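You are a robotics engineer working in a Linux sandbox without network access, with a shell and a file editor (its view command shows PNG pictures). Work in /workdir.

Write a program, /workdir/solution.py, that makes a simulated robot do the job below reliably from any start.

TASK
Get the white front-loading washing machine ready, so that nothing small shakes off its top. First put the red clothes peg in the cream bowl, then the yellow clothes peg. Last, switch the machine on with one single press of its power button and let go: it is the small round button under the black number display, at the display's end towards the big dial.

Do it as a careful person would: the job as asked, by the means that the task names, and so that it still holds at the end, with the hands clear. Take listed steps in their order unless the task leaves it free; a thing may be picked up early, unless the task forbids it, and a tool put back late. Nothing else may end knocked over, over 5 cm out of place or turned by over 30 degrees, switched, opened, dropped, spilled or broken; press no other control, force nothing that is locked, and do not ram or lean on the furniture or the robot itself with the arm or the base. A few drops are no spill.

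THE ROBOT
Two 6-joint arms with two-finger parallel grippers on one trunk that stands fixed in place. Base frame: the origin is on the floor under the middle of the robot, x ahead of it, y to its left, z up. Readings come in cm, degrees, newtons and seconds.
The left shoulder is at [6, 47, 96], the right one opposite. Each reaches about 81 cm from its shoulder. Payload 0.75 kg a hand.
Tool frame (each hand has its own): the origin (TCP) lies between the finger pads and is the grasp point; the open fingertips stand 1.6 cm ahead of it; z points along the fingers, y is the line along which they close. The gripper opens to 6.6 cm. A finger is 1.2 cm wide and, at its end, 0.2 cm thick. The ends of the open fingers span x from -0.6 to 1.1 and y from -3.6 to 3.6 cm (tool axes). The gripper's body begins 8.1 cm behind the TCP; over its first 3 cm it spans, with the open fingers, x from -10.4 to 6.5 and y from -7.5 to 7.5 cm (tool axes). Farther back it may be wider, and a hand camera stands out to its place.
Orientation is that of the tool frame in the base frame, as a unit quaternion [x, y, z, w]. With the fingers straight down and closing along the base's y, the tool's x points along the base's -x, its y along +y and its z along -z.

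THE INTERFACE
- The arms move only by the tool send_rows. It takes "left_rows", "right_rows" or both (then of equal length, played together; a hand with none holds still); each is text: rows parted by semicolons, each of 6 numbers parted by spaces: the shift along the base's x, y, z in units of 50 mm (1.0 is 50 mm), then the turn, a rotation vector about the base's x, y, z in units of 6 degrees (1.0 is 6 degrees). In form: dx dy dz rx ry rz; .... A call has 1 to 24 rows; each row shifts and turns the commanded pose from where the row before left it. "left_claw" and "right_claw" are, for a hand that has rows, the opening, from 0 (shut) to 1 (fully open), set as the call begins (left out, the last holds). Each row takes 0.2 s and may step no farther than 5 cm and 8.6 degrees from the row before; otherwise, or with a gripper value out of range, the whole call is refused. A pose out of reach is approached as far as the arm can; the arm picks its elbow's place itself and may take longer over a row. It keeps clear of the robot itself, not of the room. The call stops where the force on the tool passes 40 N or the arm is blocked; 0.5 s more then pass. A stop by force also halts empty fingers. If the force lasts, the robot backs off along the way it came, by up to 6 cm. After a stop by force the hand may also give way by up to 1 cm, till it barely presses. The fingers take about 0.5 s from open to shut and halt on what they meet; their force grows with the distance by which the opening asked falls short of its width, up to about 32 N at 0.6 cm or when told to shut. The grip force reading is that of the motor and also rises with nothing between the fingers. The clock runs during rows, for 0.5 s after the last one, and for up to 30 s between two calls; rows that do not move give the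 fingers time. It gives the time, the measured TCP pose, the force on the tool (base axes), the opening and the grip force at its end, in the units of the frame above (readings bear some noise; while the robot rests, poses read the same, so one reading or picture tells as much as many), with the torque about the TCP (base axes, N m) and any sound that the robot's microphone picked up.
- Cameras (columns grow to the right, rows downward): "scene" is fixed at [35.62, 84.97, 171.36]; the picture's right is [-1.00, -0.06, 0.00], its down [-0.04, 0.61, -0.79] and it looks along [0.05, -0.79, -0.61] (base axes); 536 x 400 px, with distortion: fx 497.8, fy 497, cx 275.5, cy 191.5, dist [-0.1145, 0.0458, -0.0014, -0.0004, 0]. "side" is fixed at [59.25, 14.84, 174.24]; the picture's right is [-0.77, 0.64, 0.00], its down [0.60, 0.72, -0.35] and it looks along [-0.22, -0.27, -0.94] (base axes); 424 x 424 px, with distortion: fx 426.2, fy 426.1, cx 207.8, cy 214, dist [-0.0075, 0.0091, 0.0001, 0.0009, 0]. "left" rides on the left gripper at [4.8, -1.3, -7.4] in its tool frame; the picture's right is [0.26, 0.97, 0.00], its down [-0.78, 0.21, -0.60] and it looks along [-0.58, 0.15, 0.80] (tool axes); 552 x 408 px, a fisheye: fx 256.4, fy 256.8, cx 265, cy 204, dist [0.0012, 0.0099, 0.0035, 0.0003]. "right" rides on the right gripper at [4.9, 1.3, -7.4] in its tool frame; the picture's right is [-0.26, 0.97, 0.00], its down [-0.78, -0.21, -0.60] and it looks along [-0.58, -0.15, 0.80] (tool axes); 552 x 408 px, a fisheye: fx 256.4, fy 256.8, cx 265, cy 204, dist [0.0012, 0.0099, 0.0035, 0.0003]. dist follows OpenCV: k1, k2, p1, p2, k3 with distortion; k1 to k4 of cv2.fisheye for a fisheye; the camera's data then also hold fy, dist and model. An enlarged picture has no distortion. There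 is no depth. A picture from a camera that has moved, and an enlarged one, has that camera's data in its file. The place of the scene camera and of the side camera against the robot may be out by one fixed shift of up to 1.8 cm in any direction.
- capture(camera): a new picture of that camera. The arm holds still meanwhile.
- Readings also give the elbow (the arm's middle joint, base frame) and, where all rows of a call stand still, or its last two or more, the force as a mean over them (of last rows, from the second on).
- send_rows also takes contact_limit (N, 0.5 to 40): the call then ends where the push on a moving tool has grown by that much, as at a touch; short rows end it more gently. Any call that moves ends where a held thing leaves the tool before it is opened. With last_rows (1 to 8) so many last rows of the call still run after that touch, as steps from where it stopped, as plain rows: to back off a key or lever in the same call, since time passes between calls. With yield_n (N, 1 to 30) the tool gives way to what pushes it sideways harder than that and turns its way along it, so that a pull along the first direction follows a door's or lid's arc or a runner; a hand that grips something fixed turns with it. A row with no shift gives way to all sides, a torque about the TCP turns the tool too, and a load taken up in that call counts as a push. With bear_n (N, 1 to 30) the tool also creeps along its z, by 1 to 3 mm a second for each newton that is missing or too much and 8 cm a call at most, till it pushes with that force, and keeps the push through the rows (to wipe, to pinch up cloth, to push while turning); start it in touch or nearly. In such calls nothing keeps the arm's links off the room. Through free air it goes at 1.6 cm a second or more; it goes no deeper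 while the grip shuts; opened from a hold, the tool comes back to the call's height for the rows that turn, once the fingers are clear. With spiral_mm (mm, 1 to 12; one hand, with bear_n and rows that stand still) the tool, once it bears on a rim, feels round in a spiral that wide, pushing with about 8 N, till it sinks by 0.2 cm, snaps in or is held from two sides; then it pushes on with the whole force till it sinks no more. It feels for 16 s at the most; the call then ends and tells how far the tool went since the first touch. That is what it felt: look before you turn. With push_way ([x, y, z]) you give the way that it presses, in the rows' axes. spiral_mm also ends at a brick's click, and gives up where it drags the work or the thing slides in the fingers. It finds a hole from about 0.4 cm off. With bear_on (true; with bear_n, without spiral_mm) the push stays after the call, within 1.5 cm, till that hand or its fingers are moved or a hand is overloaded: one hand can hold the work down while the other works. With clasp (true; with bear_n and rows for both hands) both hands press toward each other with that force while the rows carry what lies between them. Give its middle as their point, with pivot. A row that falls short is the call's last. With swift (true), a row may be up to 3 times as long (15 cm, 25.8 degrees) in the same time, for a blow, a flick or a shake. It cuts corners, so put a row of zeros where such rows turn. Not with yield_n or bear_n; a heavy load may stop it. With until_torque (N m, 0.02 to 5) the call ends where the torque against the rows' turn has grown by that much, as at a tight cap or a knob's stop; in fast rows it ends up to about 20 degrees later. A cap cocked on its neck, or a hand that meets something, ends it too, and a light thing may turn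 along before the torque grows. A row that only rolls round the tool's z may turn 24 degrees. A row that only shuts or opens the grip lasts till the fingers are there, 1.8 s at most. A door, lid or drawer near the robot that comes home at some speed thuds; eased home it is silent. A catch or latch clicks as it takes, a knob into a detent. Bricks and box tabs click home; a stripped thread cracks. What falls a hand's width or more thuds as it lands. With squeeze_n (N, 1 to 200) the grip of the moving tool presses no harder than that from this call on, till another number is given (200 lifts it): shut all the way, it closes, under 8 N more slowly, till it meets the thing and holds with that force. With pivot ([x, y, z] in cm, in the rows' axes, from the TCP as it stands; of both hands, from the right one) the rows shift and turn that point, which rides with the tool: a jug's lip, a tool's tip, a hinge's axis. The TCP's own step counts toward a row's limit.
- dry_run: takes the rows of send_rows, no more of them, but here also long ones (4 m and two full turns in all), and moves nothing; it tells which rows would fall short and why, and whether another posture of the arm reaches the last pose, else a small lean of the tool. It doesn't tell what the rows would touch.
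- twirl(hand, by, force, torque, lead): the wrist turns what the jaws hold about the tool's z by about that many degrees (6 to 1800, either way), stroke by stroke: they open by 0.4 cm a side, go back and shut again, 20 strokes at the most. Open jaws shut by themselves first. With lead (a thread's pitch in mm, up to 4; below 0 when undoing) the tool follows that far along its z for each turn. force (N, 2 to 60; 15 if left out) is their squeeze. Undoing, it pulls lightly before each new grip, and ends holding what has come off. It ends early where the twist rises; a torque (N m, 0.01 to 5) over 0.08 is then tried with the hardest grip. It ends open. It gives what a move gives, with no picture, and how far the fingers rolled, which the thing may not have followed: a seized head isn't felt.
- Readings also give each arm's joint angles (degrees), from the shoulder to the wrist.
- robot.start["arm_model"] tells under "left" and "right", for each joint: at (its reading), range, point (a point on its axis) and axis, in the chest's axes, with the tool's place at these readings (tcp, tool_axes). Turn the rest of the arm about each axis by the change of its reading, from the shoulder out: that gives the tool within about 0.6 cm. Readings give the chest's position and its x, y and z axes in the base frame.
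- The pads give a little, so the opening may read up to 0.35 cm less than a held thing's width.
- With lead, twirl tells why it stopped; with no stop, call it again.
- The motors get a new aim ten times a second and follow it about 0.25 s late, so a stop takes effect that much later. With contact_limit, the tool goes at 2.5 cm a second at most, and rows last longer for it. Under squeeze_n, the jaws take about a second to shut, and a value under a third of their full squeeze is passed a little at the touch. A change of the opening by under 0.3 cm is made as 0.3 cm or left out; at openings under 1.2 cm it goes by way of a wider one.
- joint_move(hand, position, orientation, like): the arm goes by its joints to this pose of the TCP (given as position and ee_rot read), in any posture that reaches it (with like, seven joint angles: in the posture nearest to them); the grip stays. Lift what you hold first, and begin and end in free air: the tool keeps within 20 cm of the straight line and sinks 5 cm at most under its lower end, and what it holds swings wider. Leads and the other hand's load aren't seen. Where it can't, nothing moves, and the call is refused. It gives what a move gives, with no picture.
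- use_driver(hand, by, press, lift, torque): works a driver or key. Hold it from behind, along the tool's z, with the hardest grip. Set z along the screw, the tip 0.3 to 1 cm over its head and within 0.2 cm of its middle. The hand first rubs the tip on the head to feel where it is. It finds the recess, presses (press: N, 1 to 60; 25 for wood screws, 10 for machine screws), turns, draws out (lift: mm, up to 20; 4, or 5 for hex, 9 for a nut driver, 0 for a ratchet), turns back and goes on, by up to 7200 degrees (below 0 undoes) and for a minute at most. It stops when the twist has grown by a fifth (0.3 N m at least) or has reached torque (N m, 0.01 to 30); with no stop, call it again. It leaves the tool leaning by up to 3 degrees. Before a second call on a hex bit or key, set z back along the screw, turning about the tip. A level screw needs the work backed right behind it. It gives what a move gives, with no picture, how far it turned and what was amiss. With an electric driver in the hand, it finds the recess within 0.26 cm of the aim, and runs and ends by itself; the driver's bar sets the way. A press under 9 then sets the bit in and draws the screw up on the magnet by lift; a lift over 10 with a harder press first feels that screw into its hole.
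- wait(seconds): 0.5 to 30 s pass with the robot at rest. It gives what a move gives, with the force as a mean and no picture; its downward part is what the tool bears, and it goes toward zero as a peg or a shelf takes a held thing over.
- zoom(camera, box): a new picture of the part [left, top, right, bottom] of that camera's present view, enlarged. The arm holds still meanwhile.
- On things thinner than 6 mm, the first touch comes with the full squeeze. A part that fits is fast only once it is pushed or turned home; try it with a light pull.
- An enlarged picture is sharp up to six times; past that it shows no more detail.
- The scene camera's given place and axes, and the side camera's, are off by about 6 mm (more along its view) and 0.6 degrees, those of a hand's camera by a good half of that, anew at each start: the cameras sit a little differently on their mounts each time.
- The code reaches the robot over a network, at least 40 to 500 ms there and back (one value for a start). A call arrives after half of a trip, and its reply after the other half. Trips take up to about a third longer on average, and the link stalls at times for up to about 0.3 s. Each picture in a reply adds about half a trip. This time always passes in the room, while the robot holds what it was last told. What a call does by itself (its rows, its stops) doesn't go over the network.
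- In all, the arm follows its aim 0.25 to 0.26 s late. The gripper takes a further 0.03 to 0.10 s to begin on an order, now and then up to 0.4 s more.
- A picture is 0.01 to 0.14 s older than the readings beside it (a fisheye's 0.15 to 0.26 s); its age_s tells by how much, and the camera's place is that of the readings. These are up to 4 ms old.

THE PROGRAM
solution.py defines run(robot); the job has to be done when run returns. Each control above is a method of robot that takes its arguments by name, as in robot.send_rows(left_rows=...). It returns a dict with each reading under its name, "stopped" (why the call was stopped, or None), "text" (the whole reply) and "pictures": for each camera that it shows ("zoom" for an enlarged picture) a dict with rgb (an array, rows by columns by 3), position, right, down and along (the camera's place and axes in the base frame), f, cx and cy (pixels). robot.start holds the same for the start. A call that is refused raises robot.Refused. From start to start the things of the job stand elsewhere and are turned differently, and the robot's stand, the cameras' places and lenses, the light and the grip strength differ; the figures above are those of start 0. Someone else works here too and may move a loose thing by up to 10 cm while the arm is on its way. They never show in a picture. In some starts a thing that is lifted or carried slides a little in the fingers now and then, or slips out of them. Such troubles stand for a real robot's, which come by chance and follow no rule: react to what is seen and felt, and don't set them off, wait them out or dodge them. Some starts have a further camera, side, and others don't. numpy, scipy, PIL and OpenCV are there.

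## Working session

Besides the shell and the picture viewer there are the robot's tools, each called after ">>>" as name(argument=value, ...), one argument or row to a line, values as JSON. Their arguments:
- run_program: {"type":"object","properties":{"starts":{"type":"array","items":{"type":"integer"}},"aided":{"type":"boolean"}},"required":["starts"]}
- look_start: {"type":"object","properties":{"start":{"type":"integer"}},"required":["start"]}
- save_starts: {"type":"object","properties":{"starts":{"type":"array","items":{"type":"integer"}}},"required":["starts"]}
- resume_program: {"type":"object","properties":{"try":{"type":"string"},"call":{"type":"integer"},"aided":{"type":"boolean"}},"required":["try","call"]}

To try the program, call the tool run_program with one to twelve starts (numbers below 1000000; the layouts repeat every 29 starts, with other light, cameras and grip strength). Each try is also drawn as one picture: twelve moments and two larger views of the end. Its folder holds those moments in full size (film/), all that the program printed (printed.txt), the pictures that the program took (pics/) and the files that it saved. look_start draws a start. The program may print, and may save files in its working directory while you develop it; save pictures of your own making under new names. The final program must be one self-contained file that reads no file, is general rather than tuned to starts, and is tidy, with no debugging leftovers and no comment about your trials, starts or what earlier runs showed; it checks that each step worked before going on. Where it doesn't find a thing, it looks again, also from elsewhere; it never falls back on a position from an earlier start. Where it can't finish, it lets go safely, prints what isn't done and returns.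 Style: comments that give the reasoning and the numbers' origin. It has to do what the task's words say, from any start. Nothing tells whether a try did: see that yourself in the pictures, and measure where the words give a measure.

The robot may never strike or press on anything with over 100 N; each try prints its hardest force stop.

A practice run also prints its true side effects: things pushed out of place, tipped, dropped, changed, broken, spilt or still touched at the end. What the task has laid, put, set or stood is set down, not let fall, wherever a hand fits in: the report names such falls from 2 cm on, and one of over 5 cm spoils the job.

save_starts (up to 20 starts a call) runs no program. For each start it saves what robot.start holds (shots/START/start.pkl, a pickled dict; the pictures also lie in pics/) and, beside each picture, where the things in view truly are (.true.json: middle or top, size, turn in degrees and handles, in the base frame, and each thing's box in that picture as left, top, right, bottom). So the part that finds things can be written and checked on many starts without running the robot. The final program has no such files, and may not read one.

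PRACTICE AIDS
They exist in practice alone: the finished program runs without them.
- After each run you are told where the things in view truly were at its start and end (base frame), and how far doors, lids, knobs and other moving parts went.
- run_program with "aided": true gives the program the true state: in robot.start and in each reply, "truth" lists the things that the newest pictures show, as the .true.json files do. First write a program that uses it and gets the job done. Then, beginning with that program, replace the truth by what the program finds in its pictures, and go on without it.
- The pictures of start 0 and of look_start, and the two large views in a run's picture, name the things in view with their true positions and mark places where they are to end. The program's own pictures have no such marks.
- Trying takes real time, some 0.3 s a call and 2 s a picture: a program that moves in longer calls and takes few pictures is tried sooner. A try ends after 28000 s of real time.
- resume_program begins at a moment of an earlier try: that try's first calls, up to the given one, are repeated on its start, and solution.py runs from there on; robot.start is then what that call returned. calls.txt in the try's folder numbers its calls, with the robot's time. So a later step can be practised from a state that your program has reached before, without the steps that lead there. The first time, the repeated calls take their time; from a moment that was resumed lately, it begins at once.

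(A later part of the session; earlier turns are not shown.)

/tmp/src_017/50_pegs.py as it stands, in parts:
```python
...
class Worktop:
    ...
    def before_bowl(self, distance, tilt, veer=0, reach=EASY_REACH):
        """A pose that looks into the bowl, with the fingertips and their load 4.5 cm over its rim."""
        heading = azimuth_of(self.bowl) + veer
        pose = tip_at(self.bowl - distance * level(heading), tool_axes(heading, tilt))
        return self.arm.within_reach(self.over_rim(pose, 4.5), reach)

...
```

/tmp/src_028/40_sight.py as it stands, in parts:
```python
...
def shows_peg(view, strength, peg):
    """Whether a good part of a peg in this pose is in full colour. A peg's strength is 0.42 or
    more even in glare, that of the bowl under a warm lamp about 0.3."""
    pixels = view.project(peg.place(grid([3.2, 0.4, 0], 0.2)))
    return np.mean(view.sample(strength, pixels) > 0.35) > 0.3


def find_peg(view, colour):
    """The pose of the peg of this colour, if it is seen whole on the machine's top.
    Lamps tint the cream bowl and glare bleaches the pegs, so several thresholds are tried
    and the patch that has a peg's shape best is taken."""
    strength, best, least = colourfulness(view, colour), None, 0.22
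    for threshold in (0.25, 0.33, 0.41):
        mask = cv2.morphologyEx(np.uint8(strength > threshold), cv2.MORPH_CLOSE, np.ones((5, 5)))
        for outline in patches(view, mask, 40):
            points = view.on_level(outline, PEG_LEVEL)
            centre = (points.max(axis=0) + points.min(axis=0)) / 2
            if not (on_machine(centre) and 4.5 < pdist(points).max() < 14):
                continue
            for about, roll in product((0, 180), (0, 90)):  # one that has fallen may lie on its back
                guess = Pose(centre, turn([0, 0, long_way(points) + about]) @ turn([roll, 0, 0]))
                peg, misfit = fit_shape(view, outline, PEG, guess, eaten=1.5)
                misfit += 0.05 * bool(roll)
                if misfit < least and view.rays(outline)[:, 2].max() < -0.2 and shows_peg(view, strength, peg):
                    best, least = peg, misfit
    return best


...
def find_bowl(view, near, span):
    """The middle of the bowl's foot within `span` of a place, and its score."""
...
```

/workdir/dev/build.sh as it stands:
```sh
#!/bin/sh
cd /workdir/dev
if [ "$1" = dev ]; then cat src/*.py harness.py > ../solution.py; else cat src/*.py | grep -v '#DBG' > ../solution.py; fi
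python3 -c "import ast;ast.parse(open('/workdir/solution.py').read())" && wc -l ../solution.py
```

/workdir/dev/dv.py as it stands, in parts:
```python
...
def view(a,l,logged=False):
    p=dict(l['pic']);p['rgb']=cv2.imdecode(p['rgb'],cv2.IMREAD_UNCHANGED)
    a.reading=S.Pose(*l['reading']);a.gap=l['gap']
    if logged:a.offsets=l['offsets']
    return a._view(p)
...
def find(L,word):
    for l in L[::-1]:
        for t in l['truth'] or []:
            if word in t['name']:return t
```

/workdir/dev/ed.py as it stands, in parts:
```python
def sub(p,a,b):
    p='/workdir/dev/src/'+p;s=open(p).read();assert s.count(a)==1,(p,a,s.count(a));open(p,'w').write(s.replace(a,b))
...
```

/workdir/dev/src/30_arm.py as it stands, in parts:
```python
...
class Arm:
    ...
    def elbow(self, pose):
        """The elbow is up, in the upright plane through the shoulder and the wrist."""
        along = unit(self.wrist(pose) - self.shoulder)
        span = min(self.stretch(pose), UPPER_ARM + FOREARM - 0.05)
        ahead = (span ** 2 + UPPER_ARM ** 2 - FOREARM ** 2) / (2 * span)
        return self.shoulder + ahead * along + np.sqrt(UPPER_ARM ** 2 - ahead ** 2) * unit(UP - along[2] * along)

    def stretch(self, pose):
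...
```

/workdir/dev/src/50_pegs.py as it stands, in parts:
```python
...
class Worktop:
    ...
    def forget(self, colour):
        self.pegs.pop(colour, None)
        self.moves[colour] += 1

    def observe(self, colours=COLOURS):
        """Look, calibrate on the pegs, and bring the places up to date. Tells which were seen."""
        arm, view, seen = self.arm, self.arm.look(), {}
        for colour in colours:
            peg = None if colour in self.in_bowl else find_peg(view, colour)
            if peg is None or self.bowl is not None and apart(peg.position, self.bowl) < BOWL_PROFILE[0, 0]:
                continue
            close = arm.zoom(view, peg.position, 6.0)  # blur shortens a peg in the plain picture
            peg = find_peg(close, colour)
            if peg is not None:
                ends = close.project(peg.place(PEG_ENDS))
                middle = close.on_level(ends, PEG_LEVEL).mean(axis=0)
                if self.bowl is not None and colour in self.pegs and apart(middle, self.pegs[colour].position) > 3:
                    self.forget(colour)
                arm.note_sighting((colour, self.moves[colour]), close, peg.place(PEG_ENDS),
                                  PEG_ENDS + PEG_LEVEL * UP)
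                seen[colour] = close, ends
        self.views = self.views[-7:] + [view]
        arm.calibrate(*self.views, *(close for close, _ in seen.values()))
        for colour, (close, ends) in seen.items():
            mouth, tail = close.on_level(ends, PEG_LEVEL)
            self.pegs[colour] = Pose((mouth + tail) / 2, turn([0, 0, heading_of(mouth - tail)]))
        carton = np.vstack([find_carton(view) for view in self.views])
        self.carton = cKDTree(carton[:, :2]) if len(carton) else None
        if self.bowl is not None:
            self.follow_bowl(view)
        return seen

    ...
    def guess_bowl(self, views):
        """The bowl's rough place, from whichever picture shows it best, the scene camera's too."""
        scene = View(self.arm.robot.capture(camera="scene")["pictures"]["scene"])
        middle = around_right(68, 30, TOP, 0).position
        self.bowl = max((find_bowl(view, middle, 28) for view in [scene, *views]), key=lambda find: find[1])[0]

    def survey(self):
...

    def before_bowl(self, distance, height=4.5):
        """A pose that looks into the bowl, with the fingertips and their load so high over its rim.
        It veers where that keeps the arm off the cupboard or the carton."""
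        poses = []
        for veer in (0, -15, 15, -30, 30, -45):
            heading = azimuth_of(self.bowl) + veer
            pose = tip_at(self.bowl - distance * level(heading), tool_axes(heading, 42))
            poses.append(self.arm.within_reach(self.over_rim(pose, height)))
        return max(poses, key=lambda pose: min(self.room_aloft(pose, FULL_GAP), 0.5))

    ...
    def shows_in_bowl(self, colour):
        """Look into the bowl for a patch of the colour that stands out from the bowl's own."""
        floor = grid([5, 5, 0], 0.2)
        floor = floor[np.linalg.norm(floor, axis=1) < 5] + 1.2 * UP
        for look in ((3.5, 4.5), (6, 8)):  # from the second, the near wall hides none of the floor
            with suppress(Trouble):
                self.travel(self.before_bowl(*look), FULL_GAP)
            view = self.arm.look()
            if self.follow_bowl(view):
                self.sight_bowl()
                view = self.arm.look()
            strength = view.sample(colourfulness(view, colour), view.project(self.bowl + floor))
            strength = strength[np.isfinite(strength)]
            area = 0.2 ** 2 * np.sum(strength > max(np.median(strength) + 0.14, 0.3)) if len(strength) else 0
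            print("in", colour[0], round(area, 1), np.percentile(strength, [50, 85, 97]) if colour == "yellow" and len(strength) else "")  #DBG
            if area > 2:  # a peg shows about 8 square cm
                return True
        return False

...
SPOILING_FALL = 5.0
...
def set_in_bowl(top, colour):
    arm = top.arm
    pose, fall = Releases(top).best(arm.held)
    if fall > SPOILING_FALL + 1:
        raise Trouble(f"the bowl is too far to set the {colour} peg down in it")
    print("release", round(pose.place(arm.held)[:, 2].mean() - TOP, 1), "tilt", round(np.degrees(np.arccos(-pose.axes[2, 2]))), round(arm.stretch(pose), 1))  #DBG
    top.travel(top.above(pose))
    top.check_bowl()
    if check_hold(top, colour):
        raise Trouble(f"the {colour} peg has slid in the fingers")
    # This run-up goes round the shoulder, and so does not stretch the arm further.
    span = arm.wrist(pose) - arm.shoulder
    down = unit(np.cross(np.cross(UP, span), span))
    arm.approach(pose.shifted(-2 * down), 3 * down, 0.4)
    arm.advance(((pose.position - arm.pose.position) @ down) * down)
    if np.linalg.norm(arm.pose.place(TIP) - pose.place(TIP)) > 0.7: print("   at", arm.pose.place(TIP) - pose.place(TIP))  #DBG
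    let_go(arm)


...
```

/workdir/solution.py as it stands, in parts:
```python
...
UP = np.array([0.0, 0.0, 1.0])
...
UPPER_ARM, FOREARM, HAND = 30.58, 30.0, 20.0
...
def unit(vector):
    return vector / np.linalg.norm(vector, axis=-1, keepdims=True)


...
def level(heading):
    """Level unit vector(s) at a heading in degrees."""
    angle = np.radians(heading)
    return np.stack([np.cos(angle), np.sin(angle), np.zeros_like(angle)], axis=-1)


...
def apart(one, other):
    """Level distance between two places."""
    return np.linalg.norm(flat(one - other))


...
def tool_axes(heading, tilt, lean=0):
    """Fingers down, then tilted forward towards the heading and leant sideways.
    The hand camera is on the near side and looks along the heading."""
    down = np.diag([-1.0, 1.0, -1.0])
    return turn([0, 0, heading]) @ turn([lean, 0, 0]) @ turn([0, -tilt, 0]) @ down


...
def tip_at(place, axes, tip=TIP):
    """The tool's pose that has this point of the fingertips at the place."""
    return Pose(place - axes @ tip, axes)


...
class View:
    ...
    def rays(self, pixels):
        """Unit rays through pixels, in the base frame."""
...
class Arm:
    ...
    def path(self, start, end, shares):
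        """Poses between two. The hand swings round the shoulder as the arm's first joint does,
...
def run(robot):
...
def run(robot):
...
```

```bash
cd /workdir; cat dev/src/60_button* dev/src/90_run*
```

```text
# ---------------------------------------------------------------- the power button

PRESSER = np.array([-0.1, 0.0, 1.6])  # the corner of the shut fingertips that leads
# Looks at the machine's front from over the gap between it and the robot's stand.
PANEL_SEARCH = [Pose(np.array(place, float), tool_axes(heading, tilt)) for place, heading, tilt in (
    ((24, 13, 101), -40, 44), ((27, 10, 98), -50, 38), ((22, 5, 100), -30, 48), ((30, 18, 100), -55, 48))]


def facing(panel, place, veer=17, tilt=42):
    """The pose that has the presser at a place of the panel's frame. The fingers' rail runs
    along the panel, and the tilt keeps the camera off the door and the forearm off the stand."""
    inward = panel.axes[:, 0]
    fingers = tool_axes(heading_of(inward) + veer, tilt)[:, 2]
    across = unit(np.cross(inward, fingers))
    axes = np.column_stack([np.cross(across, fingers), across, fingers])
    return tip_at(panel.place(np.array(place, float)), axes, PRESSER)


def sight_panel(arm):
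    """Look, calibrate on the display, and tell the panel's frame, or None."""
    view = arm.look()
    panel = find_display(view)
    if panel is None:
        return None
    arm.note_sighting("display", view, panel.place(DISPLAY), DISPLAY + BUTTON_LEVEL * UP)
    arm.calibrate(view)
    panel = find_display(view) or panel
    return Pose(panel.position, turn([0, 0, heading_of(panel.axes[:, 1]) - 90]))


def find_panel(arm):
    """Find the display, and come nearer by looks that have to bear the find out."""
    for pose in PANEL_SEARCH:
        arm.move(pose, gap=FULL_GAP)
        panel, confirmed = sight_panel(arm), 0
        if panel is None:
            continue
        for look in (((-12, -3, 20), -8, 38), ((-8, 4, 15), 10, 45), ((-4, -2, 12), 17, 42)):
            arm.move(facing(panel, *look))
            again = sight_panel(arm)
            confirmed += again is not None
            panel = again or panel
        if confirmed >= 2:
            return panel
    raise Trouble("the machine's display was not found")


def press(arm, panel):
    """Aim by the display's near end, then push in small steps until the button clicks."""
    inward = panel.axes[:, 0]
    arm.approach(facing(panel, (-2.4, 0, -0.2)), 3 * inward, 0.3)
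    close = arm.zoom(arm.look(), panel.place(np.array([0, -1, 2.0])), 6)
    shift = align_dark(close, sides_of(panel.place(DISPLAY[[0, 1, 2, 3, 0]]), 30))
    panel = panel.shifted(shift)
    arm.set_gap(0, squeeze_n=10)
    # The fingertips are flat and slant, so their leading corner goes a little under the middle.
    arm.approach(facing(panel, (-2.4, 0, -0.2)), 3 * inward)
    lost = 0  # the soft arm pushes with about 35 N for each cm that it falls short
    while not arm.clicks and lost < 0.6 and panel.local(arm.pose.place(PRESSER))[0] < 0.8:
        lost = max(0, lost + 0.18 - arm.advance(0.2 * inward) @ inward)
    print("   pressed", arm.clicks, round(lost, 2), panel.local(arm.pose.place(PRESSER)))  #DBG


def shows_digits(arm, panel):
    """Whether the yellow digits in the middle of the display are lit."""
    middle = panel.place(DISPLAY.mean(axis=0) + grid([0, 3.0, 1.0], 0.1))
    for place in ((-6, -2, 15), (-9, -6, 18)):
        arm.move(facing(panel, place), gap=FULL_GAP)
        view = arm.zoom(arm.look(), middle.mean(axis=0), 9)
        share = np.mean(view.sample(colourfulness(view, "yellow"), view.project(middle)) > 0.35)
        print("lit", round(share, 2))  #DBG
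        if share > 0.06:  # lit digits cover about a third
            return True
    return False


def switch_on(arm):
    """Press until there has been one click, and never again: a second would switch it off."""
    for _ in range(3):
        panel = find_panel(arm)
        try:
            press(arm, panel)
        except Trouble as trouble:
            print(f"The press ended early, since {trouble}.")
        arm.move(facing(panel, (-4.5, 0, 0)), step=1.5)
        lit = shows_digits(arm, panel)
        arm.move(PANEL_SEARCH[0])
        if lit:
            return
        if arm.clicks:
            raise Trouble("the power button clicked, but the display stays dark")
    raise Trouble("the power button did not click")


# ---------------------------------------------------------------- the job

def persist(step, tries):
    """Run a step, which is told the number of the attempt, until it ends without trouble."""
    for attempt in range(tries):
        try:
            return step(attempt)
        except Trouble as trouble:
            if attempt == tries - 1:
                raise
            print(f"Trying again, since {trouble}.")


def make_ready(left, right):
    """Take the left arm out of the way, and the right one to the open side of the cupboard."""
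    left.move(Pose(np.array([28.0, 30.0, 106.0]), tool_axes(-40, 20)))
    azimuth = azimuth_of(right.pose.position)
    if azimuth < 25:  # only when folded in this far does the arm swing past the cupboard's corner
        right.move(around_right(35, azimuth, 96, 45), around_right(35, 45, 96, 45))


def withdraw(top, attempt):
    """Lay down what the right hand still holds, slide the bowl back, and leave the machine."""
    arm = top.arm
    if len(arm.held) and arm.gap > EMPTY_GAP:
        if attempt < 2:
            lay_down(top)
        else:  # no spot could be got at, so straight down
            with suppress(Trouble):
                arm.move(arm.pose.shifted((TOP + 0.3 - arm.lowest(arm.pose)) * UP), step=1.0)
            let_go(arm)
    if abs(top.drawn) > 2:
        draw_bowl(top, -top.drawn)
    top.travel(around_right(36, 25, 97, 40), FULL_GAP)


def clear_top(top):
    """Put the pegs into the bowl, and withdraw however that went."""
    persist(lambda _: top.survey(), 2)
    try:
        for colour in COLOURS:
            persist(lambda attempt: put_away(top, colour, attempt), 8)
            top.in_bowl.append(colour)
    finally:
        try:
            persist(lambda attempt: withdraw(top, attempt), 3)
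        except Trouble as trouble:
            print(f"The right arm has not finished withdrawing, since {trouble}.")


def run(robot):
    left, right = Arm(robot, "left"), Arm(robot, "right")
    top = Worktop(right)
    try:
        make_ready(left, right)
        clear_top(top)
        switch_on(left)
        print("Both pegs are in the bowl, and the machine is on.")
    except (Trouble, robot.Refused) as trouble:
        not_done = [f"the {colour} peg is not in the bowl" for colour in COLOURS if colour not in top.in_bowl]
        print(f"Stopped, since {trouble}. Not done: {'; '.join(not_done + ['the machine is not on'])}.")
```

```bash
cd /workdir; cat dev/ed.py; ls runs | tail -5; grep -h "^in [ry]" runs/0[12][0-9]*/*/printed.txt runs/03*/*/printed.txt 2>/dev/null | awk '{print $2, $3}' | sort -k1,1 -k2,2n | awk '{a[$1]=a[$1]" "$2} END{for(k in a) print k, a[k]}'; cat /tmp/hook_far.py
```

```text
def sub(p,a,b):
    p='/workdir/dev/src/'+p;s=open(p).read();assert s.count(a)==1,(p,a,s.count(a));open(p,'w').write(s.replace(a,b))
def between(p,a,b,new):
    p='/workdir/dev/src/'+p;s=open(p).read();i=s.index(a);j=s.index(b,i) if b else len(s);open(p,'w').write(s[:i]+new+s[j:])
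032_start22
033_start15
033_start22
033_start24
033_start3

# HOOK: push the bowl far away after the survey
_survey=Worktop.survey
def _survey2(top):
    _survey(top)
    arm=top.arm;h=azimuth_of(top.bowl);w=level(h);R=apart(top.bowl,arm.shoulder)
    goal=78.5+(int(R*100)%3)*0.8
    p=tip_at(top.bowl-9*w+4.0*UP,tool_axes(h,44));q=tip_at(top.bowl+(goal-R-7)*w+4.0*UP,tool_axes(h,60))
    top.travel(top.above(p),0.6);arm.approach(p,-3*UP,0.5)
    with suppress(Trouble):arm.move(q,step=0.5)
    with suppress(Trouble):arm.advance(-3*w,2)
    top.sight_bowl()
    print('HOOK',R,goal,apart(top.bowl,arm.shoulder))
Worktop.survey=_survey2
```

```bash
cd /workdir; ls runs/033_start3; grep -h "^in [ry]" runs/0[123]*/printed.txt 2>/dev/null | awk '{print $2, $3}' | sort -k1,1 -k2,2n | awk '{a[$1]=a[$1]" "$2} END{for(k in a) print k, a[k]}'; grep -n "^in [ry] [01]\." runs/0[123]*/printed.txt | cut -c1-120; cat runs/033_start15/printed.txt | head -40
```

```text
calls.txt
film
film.png
moves.pkl
pics
printed.txt
solution.py
views.pkl
y  0.0 0.0 0.0 0.0 0.0 0.0 0.0 0.0 0.0 0.0 0.0 0.0 0.0 0.0 0.0 0.0 0.0 0.0 0.0 0.0 0.0 0.0 0.0 0.0 0.0 0.0 0.0 0.0 0.0 0.0 0.0 0.0 0.0 0.0 0.0 0.0 0.0 0.0 0.0 0.0 0.0 0.0 0.0 0.0 0.0 0.0 0.0 0.0 0.0 0.0 0.0 0.0 0.0 0.2 1.1 1.1 2.8 3.3 3.5 3.6 4.1 4.2 4.2 4.4 4.6 4.8 4.8 4.8 4.8 5.2 5.3 5.3 5.4 5.6 5.7 5.8 5.8 5.9 6.0 6.0 6.1 6.2 6.3 6.4 6.4 6.4 6.6 6.7 6.8 6.8 6.8 6.8 6.8 7.0 7.0 7.0 7.0 7.0 7.1 7.1 7.2 7.2 7.2 7.3 7.3 7.5 7.6 7.6 7.7 7.7 7.8 7.9 8.1 8.1 8.1 8.1 8.2 8.3 8.5 8.8 8.9 8.9 9.8 10.0 10.8
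r  0.0 0.0 0.0 0.0 0.0 0.0 0.0 0.0 0.0 0.0 0.0 0.0 0.0 0.0 0.0 0.0 0.0 0.0 0.0 0.0 0.0 0.0 0.0 0.0 0.0 0.0 0.0 0.0 0.0 0.0 0.0 0.0 0.0 0.0 0.0 0.0 0.0 0.0 0.0 0.0 0.0 0.0 0.0 0.0 0.0 0.0 0.0 0.2 0.6 0.6 1.2 1.2 1.2 1.2 1.3 1.4 1.5 1.5 1.6 1.7 1.7 1.7 1.8 1.8 1.8 1.9 2.2 2.4 2.6 2.6 2.7 2.8 3.0 3.0 3.1 3.2 3.4 3.6 4.0 4.2 4.3 4.8 4.8 5.0 5.0 5.0 5.0 5.1 5.1 5.1 5.2 5.2 5.2 5.3 5.3 5.4 5.4 5.4 5.5 5.6 5.6 5.8 5.8 5.9 5.9 5.9 5.9 5.9 6.0 6.0 6.1 6.1 6.1 6.2 6.2 6.2 6.3 6.3 6.4 6.4 6.5 6.5 6.6 6.6 6.6 6.7 6.7 6.7 6.8 6.8 6.8 6.8 6.8 6.9 7.0 7.1 7.4 7.4 7.5 7.6 7.7 7.7
runs/021_start28/printed.txt:6:in y 0.0 [0.2  0.24 0.28]
runs/021_start28/printed.txt:7:in y 0.0 [0.21 0.25 0.3 ]
runs/023_start19/printed.txt:9:in y 0.0 [0.2  0.25 0.3 ]
runs/023_start19/printed.txt:10:in y 0.0 [0.19 0.25 0.29]
runs/023_start19/printed.txt:12:in y 0.0 [0.2  0.25 0.3 ]
runs/023_start19/printed.txt:13:in y 0.0 [0.19 0.25 0.29]
runs/023_start19/printed.txt:15:in y 0.0 [0.21 0.25 0.3 ]
runs/023_start19/printed.txt:16:in y 0.0 [0.19 0.25 0.28]
runs/023_start19/printed.txt:18:in y 0.0 [0.2  0.25 0.3 ]
runs/023_start19/printed.txt:19:in y 0.0 [0.2  0.25 0.29]
runs/023_start19/printed.txt:21:in y 0.0 [0.2  0.25 0.3 ]
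runs/023_start19/printed.txt:22:in y 0.0 [0.2  0.25 0.29]
runs/023_start19/printed.txt:24:in y 0.0 [0.2  0.26 0.3 ]
runs/023_start19/printed.txt:25:in y 0.0 [0.2  0.25 0.29]
runs/023_start19/printed.txt:27:in y 0.0 [0.2  0.25 0.3 ]
runs/023_start19/printed.txt:28:in y 0.0 [0.19 0.25 0.29]
runs/023_start20/printed.txt:5:in r 0.6 
runs/023_start20/printed.txt:9:in y 0.0 [0.23 0.26 0.28]
runs/023_start20/printed.txt:10:in y 0.0 [0.17 0.23 0.27]
runs/024_start10/printed.txt:58:in y 0.0 [0.13 0.26 0.27]
runs/024_start10/printed.txt:59:in y 0.0 [0.12 0.26 0.27]
runs/024_start3/printed.txt:26:in y 0.0 [0.22 0.22 0.23]
runs/024_start3/printed.txt:27:in y 0.0 [0.22 0.22 0.23]
runs/024_start3/printed.txt:30:in y 0.0 [0.21 0.22 0.23]
runs/024_start3/printed.txt:31:in y 0.0 [0.22 0.22 0.23]
runs/024_start3/printed.txt:34:in y 0.0 [0.22 0.22 0.23]
runs/024_start3/printed.txt:35:in y 0.0 [0.22 0.22 0.22]
runs/024_start3/printed.txt:38:in y 0.0 [0.22 0.22 0.23]
runs/024_start3/printed.txt:39:in y 0.0 [0.22 0.22 0.23]
runs/024_start3/printed.txt:42:in y 0.0 [0.22 0.22 0.23]
runs/024_start3/printed.txt:43:in y 0.0 [0.21 0.22 0.23]
runs/024_start3/printed.txt:46:in y 0.0 [0.22 0.22 0.23]
runs/024_start3/printed.txt:47:in y 0.0 [0.21 0.22 0.23]
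runs/025_start17/printed.txt:7:in r 0.0 
runs/025_start17/printed.txt:8:in r 0.0 
runs/025_start3/printed.txt:12:in y 0.0 [0.24 0.28 0.29]
runs/025_start3/printed.txt:13:in y 0.0 [0.21 0.28 0.29]
runs/025_start3/printed.txt:20:in y 0.0 [0.25 0.28 0.29]
runs/025_start3/printed.txt:21:in y 0.0 [0.22 0.28 0.29]
runs/026_start21/printed.txt:9:in r 0.0 
runs/026_start21/printed.txt:10:in r 0.0 
runs/026_start21/printed.txt:14:in r 0.0 
runs/026_start21/printed.txt:15:in r 0.0 
runs/026_start21/printed.txt:19:in r 0.0 
runs/026_start21/printed.txt:20:in r 0.0 
runs/026_start21/printed.txt:24:in r 0.0 
runs/026_start21/printed.txt:25:in r 0.0 
runs/026_start21/printed.txt:29:in r 0.0 
runs/026_start21/printed.txt:30:in r 0.0 
runs/026_start21/printed.txt:34:in r 0.0 
runs/026_start21/printed.txt:35:in r 0.0 
runs/026_start21/printed.txt:39:in r 0.0 
runs/026_start21/printed.txt:40:in r 0.0 
runs/027_start1/printed.txt:5:in r 0.0 
runs/027_start1/printed.txt:6:in r 0.0 
runs/027_start1/printed.txt:18:in y 0.0 [0.23 0.27 0.28]
runs/027_start1/printed.txt:19:in y 0.0 [0.25 0.27 0.29]
runs/027_start1/printed.txt:21:in y 0.0 [0.23 0.27 0.28]
runs/027_start1/printed.txt:22:in y 0.0 [0.24 0.27 0.28]
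runs/027_start1/printed.txt:24:in y 0.0 [0.23 0.27 0.28]
runs/027_start1/printed.txt:25:in y 0.0 [0.24 0.27 0.28]
runs/027_start1/printed.txt:27:in y 0.0 [0.23 0.27 0.28]
runs/027_start1/printed.txt:28:in y 0.0 [0.24 0.27 0.28]
runs/027_start1/printed.txt:30:in y 0.0 [0.23 0.27 0.28]
runs/027_start1/printed.txt:31:in y 0.0 [0.24 0.27 0.28]
runs/027_start1/printed.txt:33:in y 0.0 [0.24 0.27 0.28]
runs/027_start1/printed.txt:34:in y 0.0 [0.25 0.27 0.29]
runs/027_start1/printed.txt:36:in y 0.0 [0.24 0.27 0.28]
runs/027_start1/printed.txt:37:in y 0.0 [0.24 0.27 0.28]
runs/027_start13/printed.txt:7:in r 0.0 
runs/027_start13/printed.txt:8:in r 0.0 
runs/027_start13/printed.txt:21:in y 0.2 [0.22 0.26 0.3 ]
runs/027_start13/printed.txt:22:in y 0.0 [0.24 0.28 0.29]
runs/027_start15/printed.txt:5:in r 0.0 
runs/027_start15/printed.txt:6:in r 0.0 
runs/027_start15/printed.txt:13:in r 0.0 
runs/027_start15/printed.txt:14:in r 0.0 
runs/027_start22/printed.txt:6:in r 0.0 
runs/027_start22/printed.txt:7:in r 0.0 
runs/027_start22/printed.txt:16:in y 0.0 [0.28 0.31 0.32]
runs/027_start22/printed.txt:17:in y 0.0 [0.27 0.3  0.31]
runs/027_start7/printed.txt:5:in r 0.0 
runs/027_start7/printed.txt:6:in r 0.0 
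runs/029_start15/printed.txt:10:in r 0.0 
runs/029_start15/printed.txt:11:in r 0.0 
runs/029_start15/printed.txt:28:in y 1.1 [0.21 0.24 0.26]
runs/029_start17/printed.txt:9:in r 0.2 
runs/029_start3/printed.txt:14:in r 0.6 
runs/029_start3/printed.txt:23:in y 1.1 [0.24 0.27 0.3 ]
runs/033_start15/printed.txt:11:in r 0.0 
runs/033_start15/printed.txt:12:in r 0.0 
runs/033_start15/printed.txt:14:in r 0.0 
runs/033_start15/printed.txt:15:in r 0.0 
runs/033_start15/printed.txt:17:in r 0.0 
runs/033_start15/printed.txt:18:in r 0.0 
runs/033_start15/printed.txt:20:in r 0.0 
runs/033_start15/printed.txt:21:in r 0.0 
runs/033_start15/printed.txt:23:in r 0.0 
runs/033_start15/printed.txt:24:in r 0.0 
runs/033_start15/printed.txt:26:in r 0.0 
runs/033_start15/printed.txt:27:in r 0.0 
runs/033_start15/printed.txt:29:in r 0.0 
runs/033_start15/printed.txt:30:in r 0.0 
runs/033_start15/printed.txt:32:in r 0.0 
runs/033_start15/printed.txt:33:in r 0.0 
runs/033_start22/printed.txt:7:in r 0.0 
runs/033_start3/printed.txt:10:in r 1.2 
runs/033_start3/printed.txt:11:in r 1.8 
runs/033_start3/printed.txt:13:in r 1.2 
runs/033_start3/printed.txt:14:in r 1.8 
runs/033_start3/printed.txt:16:in r 1.3 
runs/033_start3/printed.txt:17:in r 1.7 
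runs/033_start3/printed.txt:19:in r 1.2 
runs/033_start3/printed.txt:20:in r 1.6 
runs/033_start3/printed.txt:22:in r 1.4 
runs/033_start3/printed.txt:23:in r 1.7 
runs/033_start3/printed.txt:25:in r 1.5 
runs/033_start3/printed.txt:26:in r 1.9 
runs/033_start3/printed.txt:28:in r 1.2 
runs/033_start3/printed.txt:29:in r 1.8 
runs/033_start3/printed.txt:31:in r 1.7 
runs/033_start3/printed.txt:32:in r 1.5 
  CALL 27 None None
bowl [ 73.24 -15.15] [ 80.94 -13.85] 0.7
HOOK 74.40163606089324 78.5 81.31100476976695
grasp r [ 55.3 -23.8] -127 [0.5, 180.0, 45.0, 0.0, 3.8] 0.0
   shut 1.15 True [ 0.28 -0.16  0.09]
bowl [ 80.49 -14.4 ] [ 80.59 -14.05] 0.23
laid [ 55.15 -23.75] 113
grasp r [ 55.1 -23.8] 113 [0.5, 0.0, 0.0, 0.0, 3.8] 0.0
   shut 1.11 True [ 0.11  0.02 -0.  ]
release 6.8 tilt 74 58.9
in r 0.0 
in r 0.0 
Trying again, since the red peg does not show in the bowl.
in r 0.0 
in r 0.0 
Trying again, since the red peg was not found.
in r 0.0 
in r 0.0 
Trying again, since the red peg was not found.
in r 0.0 
in r 0.0 
Trying again, since the red peg was not found.
in r 0.0 
in r 0.0 
Trying again, since the red peg was not found.
in r 0.0 
in r 0.0 
Trying again, since the red peg was not found.
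in r 0.0 
in r 0.0 
Trying again, since the red peg was not found.
in r 0.0 
in r 0.0 
Stopped, since the red peg was not found. Not done: the red peg is not in the bowl; the yellow peg is not in the bowl; the machine is not on.
calls 306 views 156
```

```bash
cd /workdir/dev; python3 - <<'E'
from ed import *
sub('50_pegs.py','def before_bowl(self, distance, height=4.5):','def before_bowl(self, distance, height=4.5, tilt=42):')
sub('50_pegs.py','pose = tip_at(self.bowl - distance * level(heading), tool_axes(heading, 42))','pose = tip_at(self.bowl - distance * level(heading), tool_axes(heading, tilt))')
sub('50_pegs.py','''        for look in ((3.5, 4.5), (6, 8)):  # from the second, the near wall hides none of the floor
''','''        for look in ((3.5, 4.5), (6, 8), (2, 13, 62)):  # the later ones see more behind the near wall
''')
sub('50_pegs.py','if area > 2:  # a peg shows about 8 square cm','if area > 1:  # a whole peg shows about 8 square cm, an empty bowl under 0.3')
sub('50_pegs.py','if fall > SPOILING_FALL + 1:','if fall > SPOILING_FALL + 0.7:  # up to there, the true fall may still be low enough')
E
./build.sh dev; cat /tmp/hook_far.py >> ../solution.py; python3 - <<'E'
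import sys; sys.path.insert(0,'/workdir')
import numpy as np
src=open('/workdir/solution.py').read()
print(src[src.index('def run(robot)'):][:3000])
E
```

```text
1486 ../solution.py
def run(robot):
    left, right = Arm(robot, "left"), Arm(robot, "right")
    top = Worktop(right)
    try:
        make_ready(left, right)
        clear_top(top)
        switch_on(left)
        print("Both pegs are in the bowl, and the machine is on.")
    except (Trouble, robot.Refused) as trouble:
        not_done = [f"the {colour} peg is not in the bowl" for colour in COLOURS if colour not in top.in_bowl]
        print(f"Stopped, since {trouble}. Not done: {'; '.join(not_done + ['the machine is not on'])}.")

# ---- development harness (not part of the final program)
import pickle as _pk, traceback as _tb
LOG=[];MOVES=[]
class _Spy:
    def __init__(s,r): s._r=r; s.start=r.start; s.Refused=r.Refused; s.truth=r.start.get('truth'); s.n=0
    def __getattr__(s,name):
        f=getattr(s._r,name)
        def g(**k):
            s.n+=1
            r=f(**k)
            if r.get('truth'): s.truth=r['truth']
            if name=='send_rows':
                t=r['text'];MOVES.append(dict(n=s.n,k=k,**{x:r[x] for x in r if x.startswith(('left_','right_','stopped','time','heard'))}))
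                if r['stopped'] or any(w in t.lower() for w in('sound','click','thud','heard','short')): print('  CALL',s.n,str(r['stopped'])[:70],r.get('heard'))
            return r
        return g
_view0=Arm._view
def _view1(self,picture):
    v=_view0(self,picture)
    pic=dict(picture); pic['rgb']=cv2.imencode('.png',picture['rgb'])[1]
    LOG.append(dict(side=self.side,pic=pic,reading=tuple(self.reading),gap=self.gap,offsets=self.offsets.copy(),mount=self.mount,truth=self.robot.truth,n=self.robot.n,time=self.reply['time']))
    return v
Arm._view=_view1
_run0=run
def run(robot):
    np.set_printoptions(precision=2,suppress=True,linewidth=200)
    spy=_Spy(robot)
    try: _run0(spy)
    except Exception: print(_tb.format_exc())
    _pk.dump(LOG,open('views.pkl','wb'))
    _pk.dump(MOVES,open('moves.pkl','wb'))
    print('calls',spy.n,'views',len(LOG))

# HOOK: push the bowl far away after the survey
_survey=Worktop.survey
def _survey2(top):
    _survey(top)
    arm=top.arm;h=azimuth_of(top.bowl);w=level(h);R=apart(top.bowl,arm.shoulder)
    goal=78.5+(int(R*100)%3)*0.8
    p=tip_at(top.bowl-9*w+4.0*UP,tool_axes(h,44));q=tip_at(top.bowl+(goal-R-7)*w+4.0*UP,tool_axes(h,60))
    top.travel(top.above(p),0.6);arm.approach(p,-3*UP,0.5)
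    with suppress(Trouble):arm.move(q,step=0.5)
    with suppress(Trouble):arm.advance(-3*w,2)
    top.sight_bowl()
    print('HOOK',R,goal,apart(top.bowl,arm.shoulder))
Worktop.survey=_survey2
```

>>> run_program(
  starts=[3,17],
  aided=true,
)

```text
start 3: the program ran to its end; ended at 282 s after 157 calls; force stops 0; side effects: clothes peg was let fall 3 cm into its place; clothes peg was let fall 3 cm into its place; picture: runs/034_start3/film.png
truly, at the start (base frame, cm): clothes peg middle [51.6, -24.2, 85.5], turned 2.0 degrees; crumb bowl middle [75.2, -21.9, 88.2], turned -13.0 degrees; clothes peg middle [57.8, -8.6, 85.5], turned 152.0 degrees; washing machine power button middle [39.2, -1.0, 76.0], slid to -0.0 (shut 0.0, open 0.2); clothes peg jaw middle [51.7, -23.4, 85.5], turned to -0.0 degrees (shut 0.0, open 14.0); washing machine start button middle [31.7, -8.4, 76.0], slid to -0.0 (shut 0.0, open 0.2); right laundry drawer middle [50.8, -39.5, 129.6], slid to 0.0 (shut 0.0, open 21.8); clothes peg jaw middle [57.3, -9.3, 85.5], turned to -0.0 degrees (shut 0.0, open 14.0); washing machine program dial middle [49.5, 10.6, 77.6], turned to 0.0 degrees (shut 0.0, open 315.0)
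truly, at the end (base frame, cm): clothes peg middle [78.8, -20.9, 85.9], turned 30.0 degrees; crumb bowl middle [78.8, -21.1, 88.2], turned 0.0 degrees; clothes peg middle [79.3, -22.2, 85.8], turned 22.0 degrees; washing machine power button middle [39.2, -1.0, 76.0], slid to -0.0 (shut 0.0, open 0.2); washing machine start button middle [31.7, -8.4, 76.0], slid to -0.0 (shut 0.0, open 0.2); washing machine program dial middle [49.5, 10.6, 77.6], turned to 0.0 degrees (shut 0.0, open 315.0); right laundry drawer middle [50.8, -39.5, 129.6], slid to 0.0 (shut 0.0, open 21.8); clothes peg jaw middle [78.6, -20.1, 85.9], turned to -0.0 degrees (shut 0.0, open 14.0); clothes peg jaw middle [79.4, -21.8, 86.5], turned to -0.0 degrees (shut 0.0, open 14.0)
truly, parts that move: washing machine power button slides from 0 (shut) to 2 (open) mm: -0 at the start, -0 to 1.3 on the way, -0 at the end; clothes peg jaw turns from 0 (shut) to 14 (open) degrees: -0 at the start, -0 to -0 on the way, -0 at the end; washing machine start button slides from 0 (shut) to 2 (open) mm: -0 at the start, -0 to -0 on the way, -0 at the end; right laundry drawer slides from 0 (shut) to 218 (open) mm: 0 at the start, 0 to 0 on the way, 0 at the end; clothes peg jaw turns from 0 (shut) to 14 (open) degrees: -0 at the start, -0 to -0 on the way, -0 at the end; washing machine program dial turns from 0 (shut) to 315 (open) degrees: 0 at the start, 0 to 0 on the way, 0 at the end; washing machine soap drawer slides from 0 (shut) to 200 (open) mm: 0 at the start, 0 to 0 on the way, 0 at the end; clothes peg jaw turns from 0 (shut) to 14 (open) degrees: -0 at the start, -0 to -0 on the way, -0 at the end
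bowl [ 75.74 -21.15] [ 79.29 -20.1 ] 0.66
HOOK 74.37642157178792 78.5 78.01888650045863
grasp r [ 52.  -23.3] 3 [2.4, 0.0, 0.0, 0.0, 3.8] 0.0
   shut 0.81 True [ 0.05 -0.28  0.13]
release 4.3 tilt 64 58.9
in r 0.3 
in r 3.5 
grasp y [57.7 -8.3] 153 [0.5, 190.0, 50.0, 0.0, 4.1] 0.0
   shut 1.19 True [0.12 0.03 0.04]
laid [ 51.83 -23.44] 114
grasp y [ 51.8 -23.4] 114 [2.4, 0.0, 15.0, 0.0, 3.8] 0.0
   shut 0.81 True [0.14 0.06 0.03]
release 4.8 tilt 64 58.9
in y 0.4 [0.25 0.28 0.29]
in y 6.2 [0.2  0.28 0.48]
  CALL 152 None click
   pressed 1 0.04 [-0.84 -0.19 -0.3 ]
lit 0.43
Both pegs are in the bowl, and the machine is on.
calls 157 views 46

start 17: the program ran to its end; ended at 297 s after 160 calls; force stops 0; side effects: clothes peg was let fall 4 cm into its place; picture: runs/034_start17/film.png
truly, at the start (base frame, cm): clothes peg middle [53.5, -16.8, 85.5], turned -107.0 degrees; crumb bowl middle [75.0, -17.6, 88.2], turned -83.0 degrees; clothes peg middle [57.7, -8.8, 85.5], turned 76.0 degrees; washing machine power button middle [39.2, -1.0, 76.0], slid to -0.0 (shut 0.0, open 0.2); right laundry drawer middle [50.8, -39.5, 129.6], slid to 0.0 (shut 0.0, open 21.8); clothes peg jaw middle [54.2, -17.1, 85.5], turned to -0.0 degrees (shut 0.0, open 14.0); washing machine start button middle [31.7, -8.4, 76.0], slid to -0.0 (shut 0.0, open 0.2); clothes peg jaw middle [56.9, -8.5, 85.5], turned to -0.0 degrees (shut 0.0, open 14.0); washing machine program dial middle [49.5, 10.6, 77.6], turned to 0.0 degrees (shut 0.0, open 315.0)
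truly, at the end (base frame, cm): clothes peg middle [72.8, -17.7, 85.9], turned 25.0 degrees; crumb bowl middle [72.9, -17.6, 88.2], turned -97.0 degrees; clothes peg middle [73.4, -18.4, 85.6], turned 27.0 degrees; washing machine power button middle [39.2, -1.0, 76.0], slid to -0.0 (shut 0.0, open 0.2); washing machine start button middle [31.7, -8.4, 76.0], slid to -0.0 (shut 0.0, open 0.2); washing machine program dial middle [49.5, 10.6, 77.6], turned to 0.0 degrees (shut 0.0, open 315.0); right laundry drawer middle [50.8, -39.5, 129.6], slid to 0.0 (shut 0.0, open 21.8); clothes peg jaw middle [72.6, -16.9, 85.9], turned to -0.0 degrees (shut 0.0, open 14.0); clothes peg jaw middle [73.5, -18.3, 86.4], turned to -0.0 degrees (shut 0.0, open 14.0)
truly, parts that move: washing machine power button slides from 0 (shut) to 2 (open) mm: -0 at the start, -0 to 0.9 on the way, -0 at the end; right laundry drawer slides from 0 (shut) to 218 (open) mm: 0 at the start, 0 to 0 on the way, 0 at the end; clothes peg jaw turns from 0 (shut) to 14 (open) degrees: -0 at the start, -0 to -0 on the way, -0 at the end; washing machine start button slides from 0 (shut) to 2 (open) mm: -0 at the start, -0 to -0 on the way, -0 at the end; clothes peg jaw turns from 0 (shut) to 14 (open) degrees: -0 at the start, -0 to -0 on the way, -0 at the end; washing machine program dial turns from 0 (shut) to 315 (open) degrees: 0 at the start, 0 to 0 on the way, 0 at the end; washing machine soap drawer slides from 0 (shut) to 200 (open) mm: 0 at the start, 0 to 0 on the way, 0 at the end; clothes peg jaw turns from 0 (shut) to 14 (open) degrees: 0.4 at the start, 0.4 to 0.4 on the way, 0.4 at the end
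HOOK 76.31143763214484 80.1 74.37899357626561
grasp r [ 55.5 -17.6] -108 [0.5, 180.0, 35.0, 0.0, 3.8] 0.0
   shut 1.18 True [ 0.19 -0.    0.13]
laid [ 55.42 -17.5 ] 123
grasp r [ 55.4 -17.5] 123 [2.4, 0.0, 20.0, -6.0, 3.8] 0.0
   shut 0.81 True [ 0.11  0.07 -0.02]
release 3.5 tilt 60 58.0
   slid 0.81 0.7
Trying again, since the red peg has slid in the fingers.
release 3.5 tilt 60 58.1
in r 3.6 
grasp y [58.9 -9.3] 76 [1.5, 0.0, 40.0, 0.0, 3.8] 0.0
   shut 0.92 True [0.13 0.01 0.14]
bowl [ 74.59 -18.45] [ 74.69 -18.45] 0.33
release 4.3 tilt 58 58.6
in y 4.6 [0.22 0.26 0.5 ]
  CALL 155 None click
   pressed 1 0.04 [-0.95 -0.07 -0.32]
lit 0.39
Both pegs are in the bowl, and the machine is on.
calls 160 views 46
```

```bash
cd /workdir; dev/build.sh; grep -n "DBG\|HOOK\|truth\|open(\|pickle" solution.py; grep -n "print(" solution.py; awk 'length>110{print FILENAME":"NR": "length}' solution.py; python3 - <<'E'
import ast,re
src=open('/workdir/solution.py').read()
t=ast.parse(src)
names=set()
for n in ast.walk(t):
    if isinstance(n,(ast.FunctionDef,ast.ClassDef)): names.add(n.name)
    if isinstance(n,ast.Name) and isinstance(n.ctx,ast.Store): names.add(n.id)
    if isinstance(n,ast.Attribute) and isinstance(n.ctx,ast.Store): names.add(n.attr)
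    if isinstance(n,ast.alias): names.add((n.asname or n.name).split('.')[0])
for k in sorted(names):
    if len(re.findall(r'\b'+k+r'\b',src))<2: print('unused',k)
# unused locals
for f in ast.walk(t):
    if isinstance(f,ast.FunctionDef):
        st={n.id for n in ast.walk(f) if isinstance(n,ast.Name) and isinstance(n.ctx,ast.Store)}|{a.arg for a in f.args.args}
        ld={n.id for n in ast.walk(f) if isinstance(n,ast.Name) and isinstance(n.ctx,ast.Load)}
        u=st-ld-{'_','self'}
        if u: print(f.name,u)
E
grep -n -i "start \|trial\|earlier\|run \b\|tries\|was measured" solution.py | grep "#\|\"\"\"" 
```

```text
1441 ../solution.py
1370:            print(f"The press ended early, since {trouble}.")
1391:            print(f"Trying again, since {trouble}.")
1428:            print(f"The right arm has not finished withdrawing, since {trouble}.")
1438:        print("Both pegs are in the bowl, and the machine is on.")
1441:        print(f"Stopped, since {trouble}. Not done: {'; '.join(not_done + ['the machine is not on'])}.")
solution.py:312: 113
solution.py:646: 111
solution.py:759: 115
solution.py:799: 111
376:        the arm. It was measured as 2.3 cm at 52 cm from the shoulder, and 4 cm at 72."""
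426:        """Start and stop gently at each command, at most `step` cm and twice as many degrees a row."""
1384:    """Run a step, which is told the number of the attempt, until it ends without trouble."""
```

```bash
cd /workdir/dev; sed -n '312p;646p;759p;799p' ../solution.py; python3 - <<'E'
from ed import *
sub('30_arm.py','''        return self.shoulder + ahead * along + np.sqrt(UPPER_ARM ** 2 - ahead ** 2) * unit(UP - along[2] * along)
''','''        above = np.sqrt(UPPER_ARM ** 2 - ahead ** 2)
        return self.shoulder + ahead * along + above * unit(UP - along[2] * along)
''')
sub('30_arm.py','the arm. It was measured as 2.3 cm at 52 cm from the shoulder, and 4 cm at 72.','the arm: 2.3 cm at 52 cm from the shoulder, and 4 cm at 72.')
sub('40_sight.py','''                if misfit < least and view.rays(outline)[:, 2].max() < -0.2 and shows_peg(view, strength, peg):
''','''                looks_down = view.rays(outline)[:, 2].max() < -0.2
                if misfit < least and looks_down and shows_peg(view, strength, peg):
''')
sub('50_pegs.py','''                if self.bowl is not None and colour in self.pegs and apart(middle, self.pegs[colour].position) > 3:
                    self.forget(colour)
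''','''                known = self.pegs.get(colour)
                if self.bowl is not None and known is not None and apart(middle, known.position) > 3:
                    self.forget(colour)  # once the survey has calibrated the arm, so much is a move
''')
sub('50_pegs.py','''        self.bowl = max((find_bowl(view, middle, 28) for view in [scene, *views]), key=lambda find: find[1])[0]
''','''        finds = [find_bowl(view, middle, 28) for view in [scene, *views]]
        self.bowl = max(finds, key=lambda find: find[1])[0]
''')
E
./build.sh; awk 'length>110{print FILENAME":"NR": "length}' ../solution.py; cp -r src /tmp/src_final1; md5sum ../solution.py
```

```text
        return self.shoulder + ahead * along + np.sqrt(UPPER_ARM ** 2 - ahead ** 2) * unit(UP - along[2] * along)
                if misfit < least and view.rays(outline)[:, 2].max() < -0.2 and shows_peg(view, strength, peg):
                if self.bowl is not None and colour in self.pegs and apart(middle, self.pegs[colour].position) > 3:
        self.bowl = max((find_bowl(view, middle, 28) for view in [scene, *views]), key=lambda find: find[1])[0]
1445 ../solution.py
740a2e8a22f55c5a4b1f4a33e342642e  ../solution.py
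```

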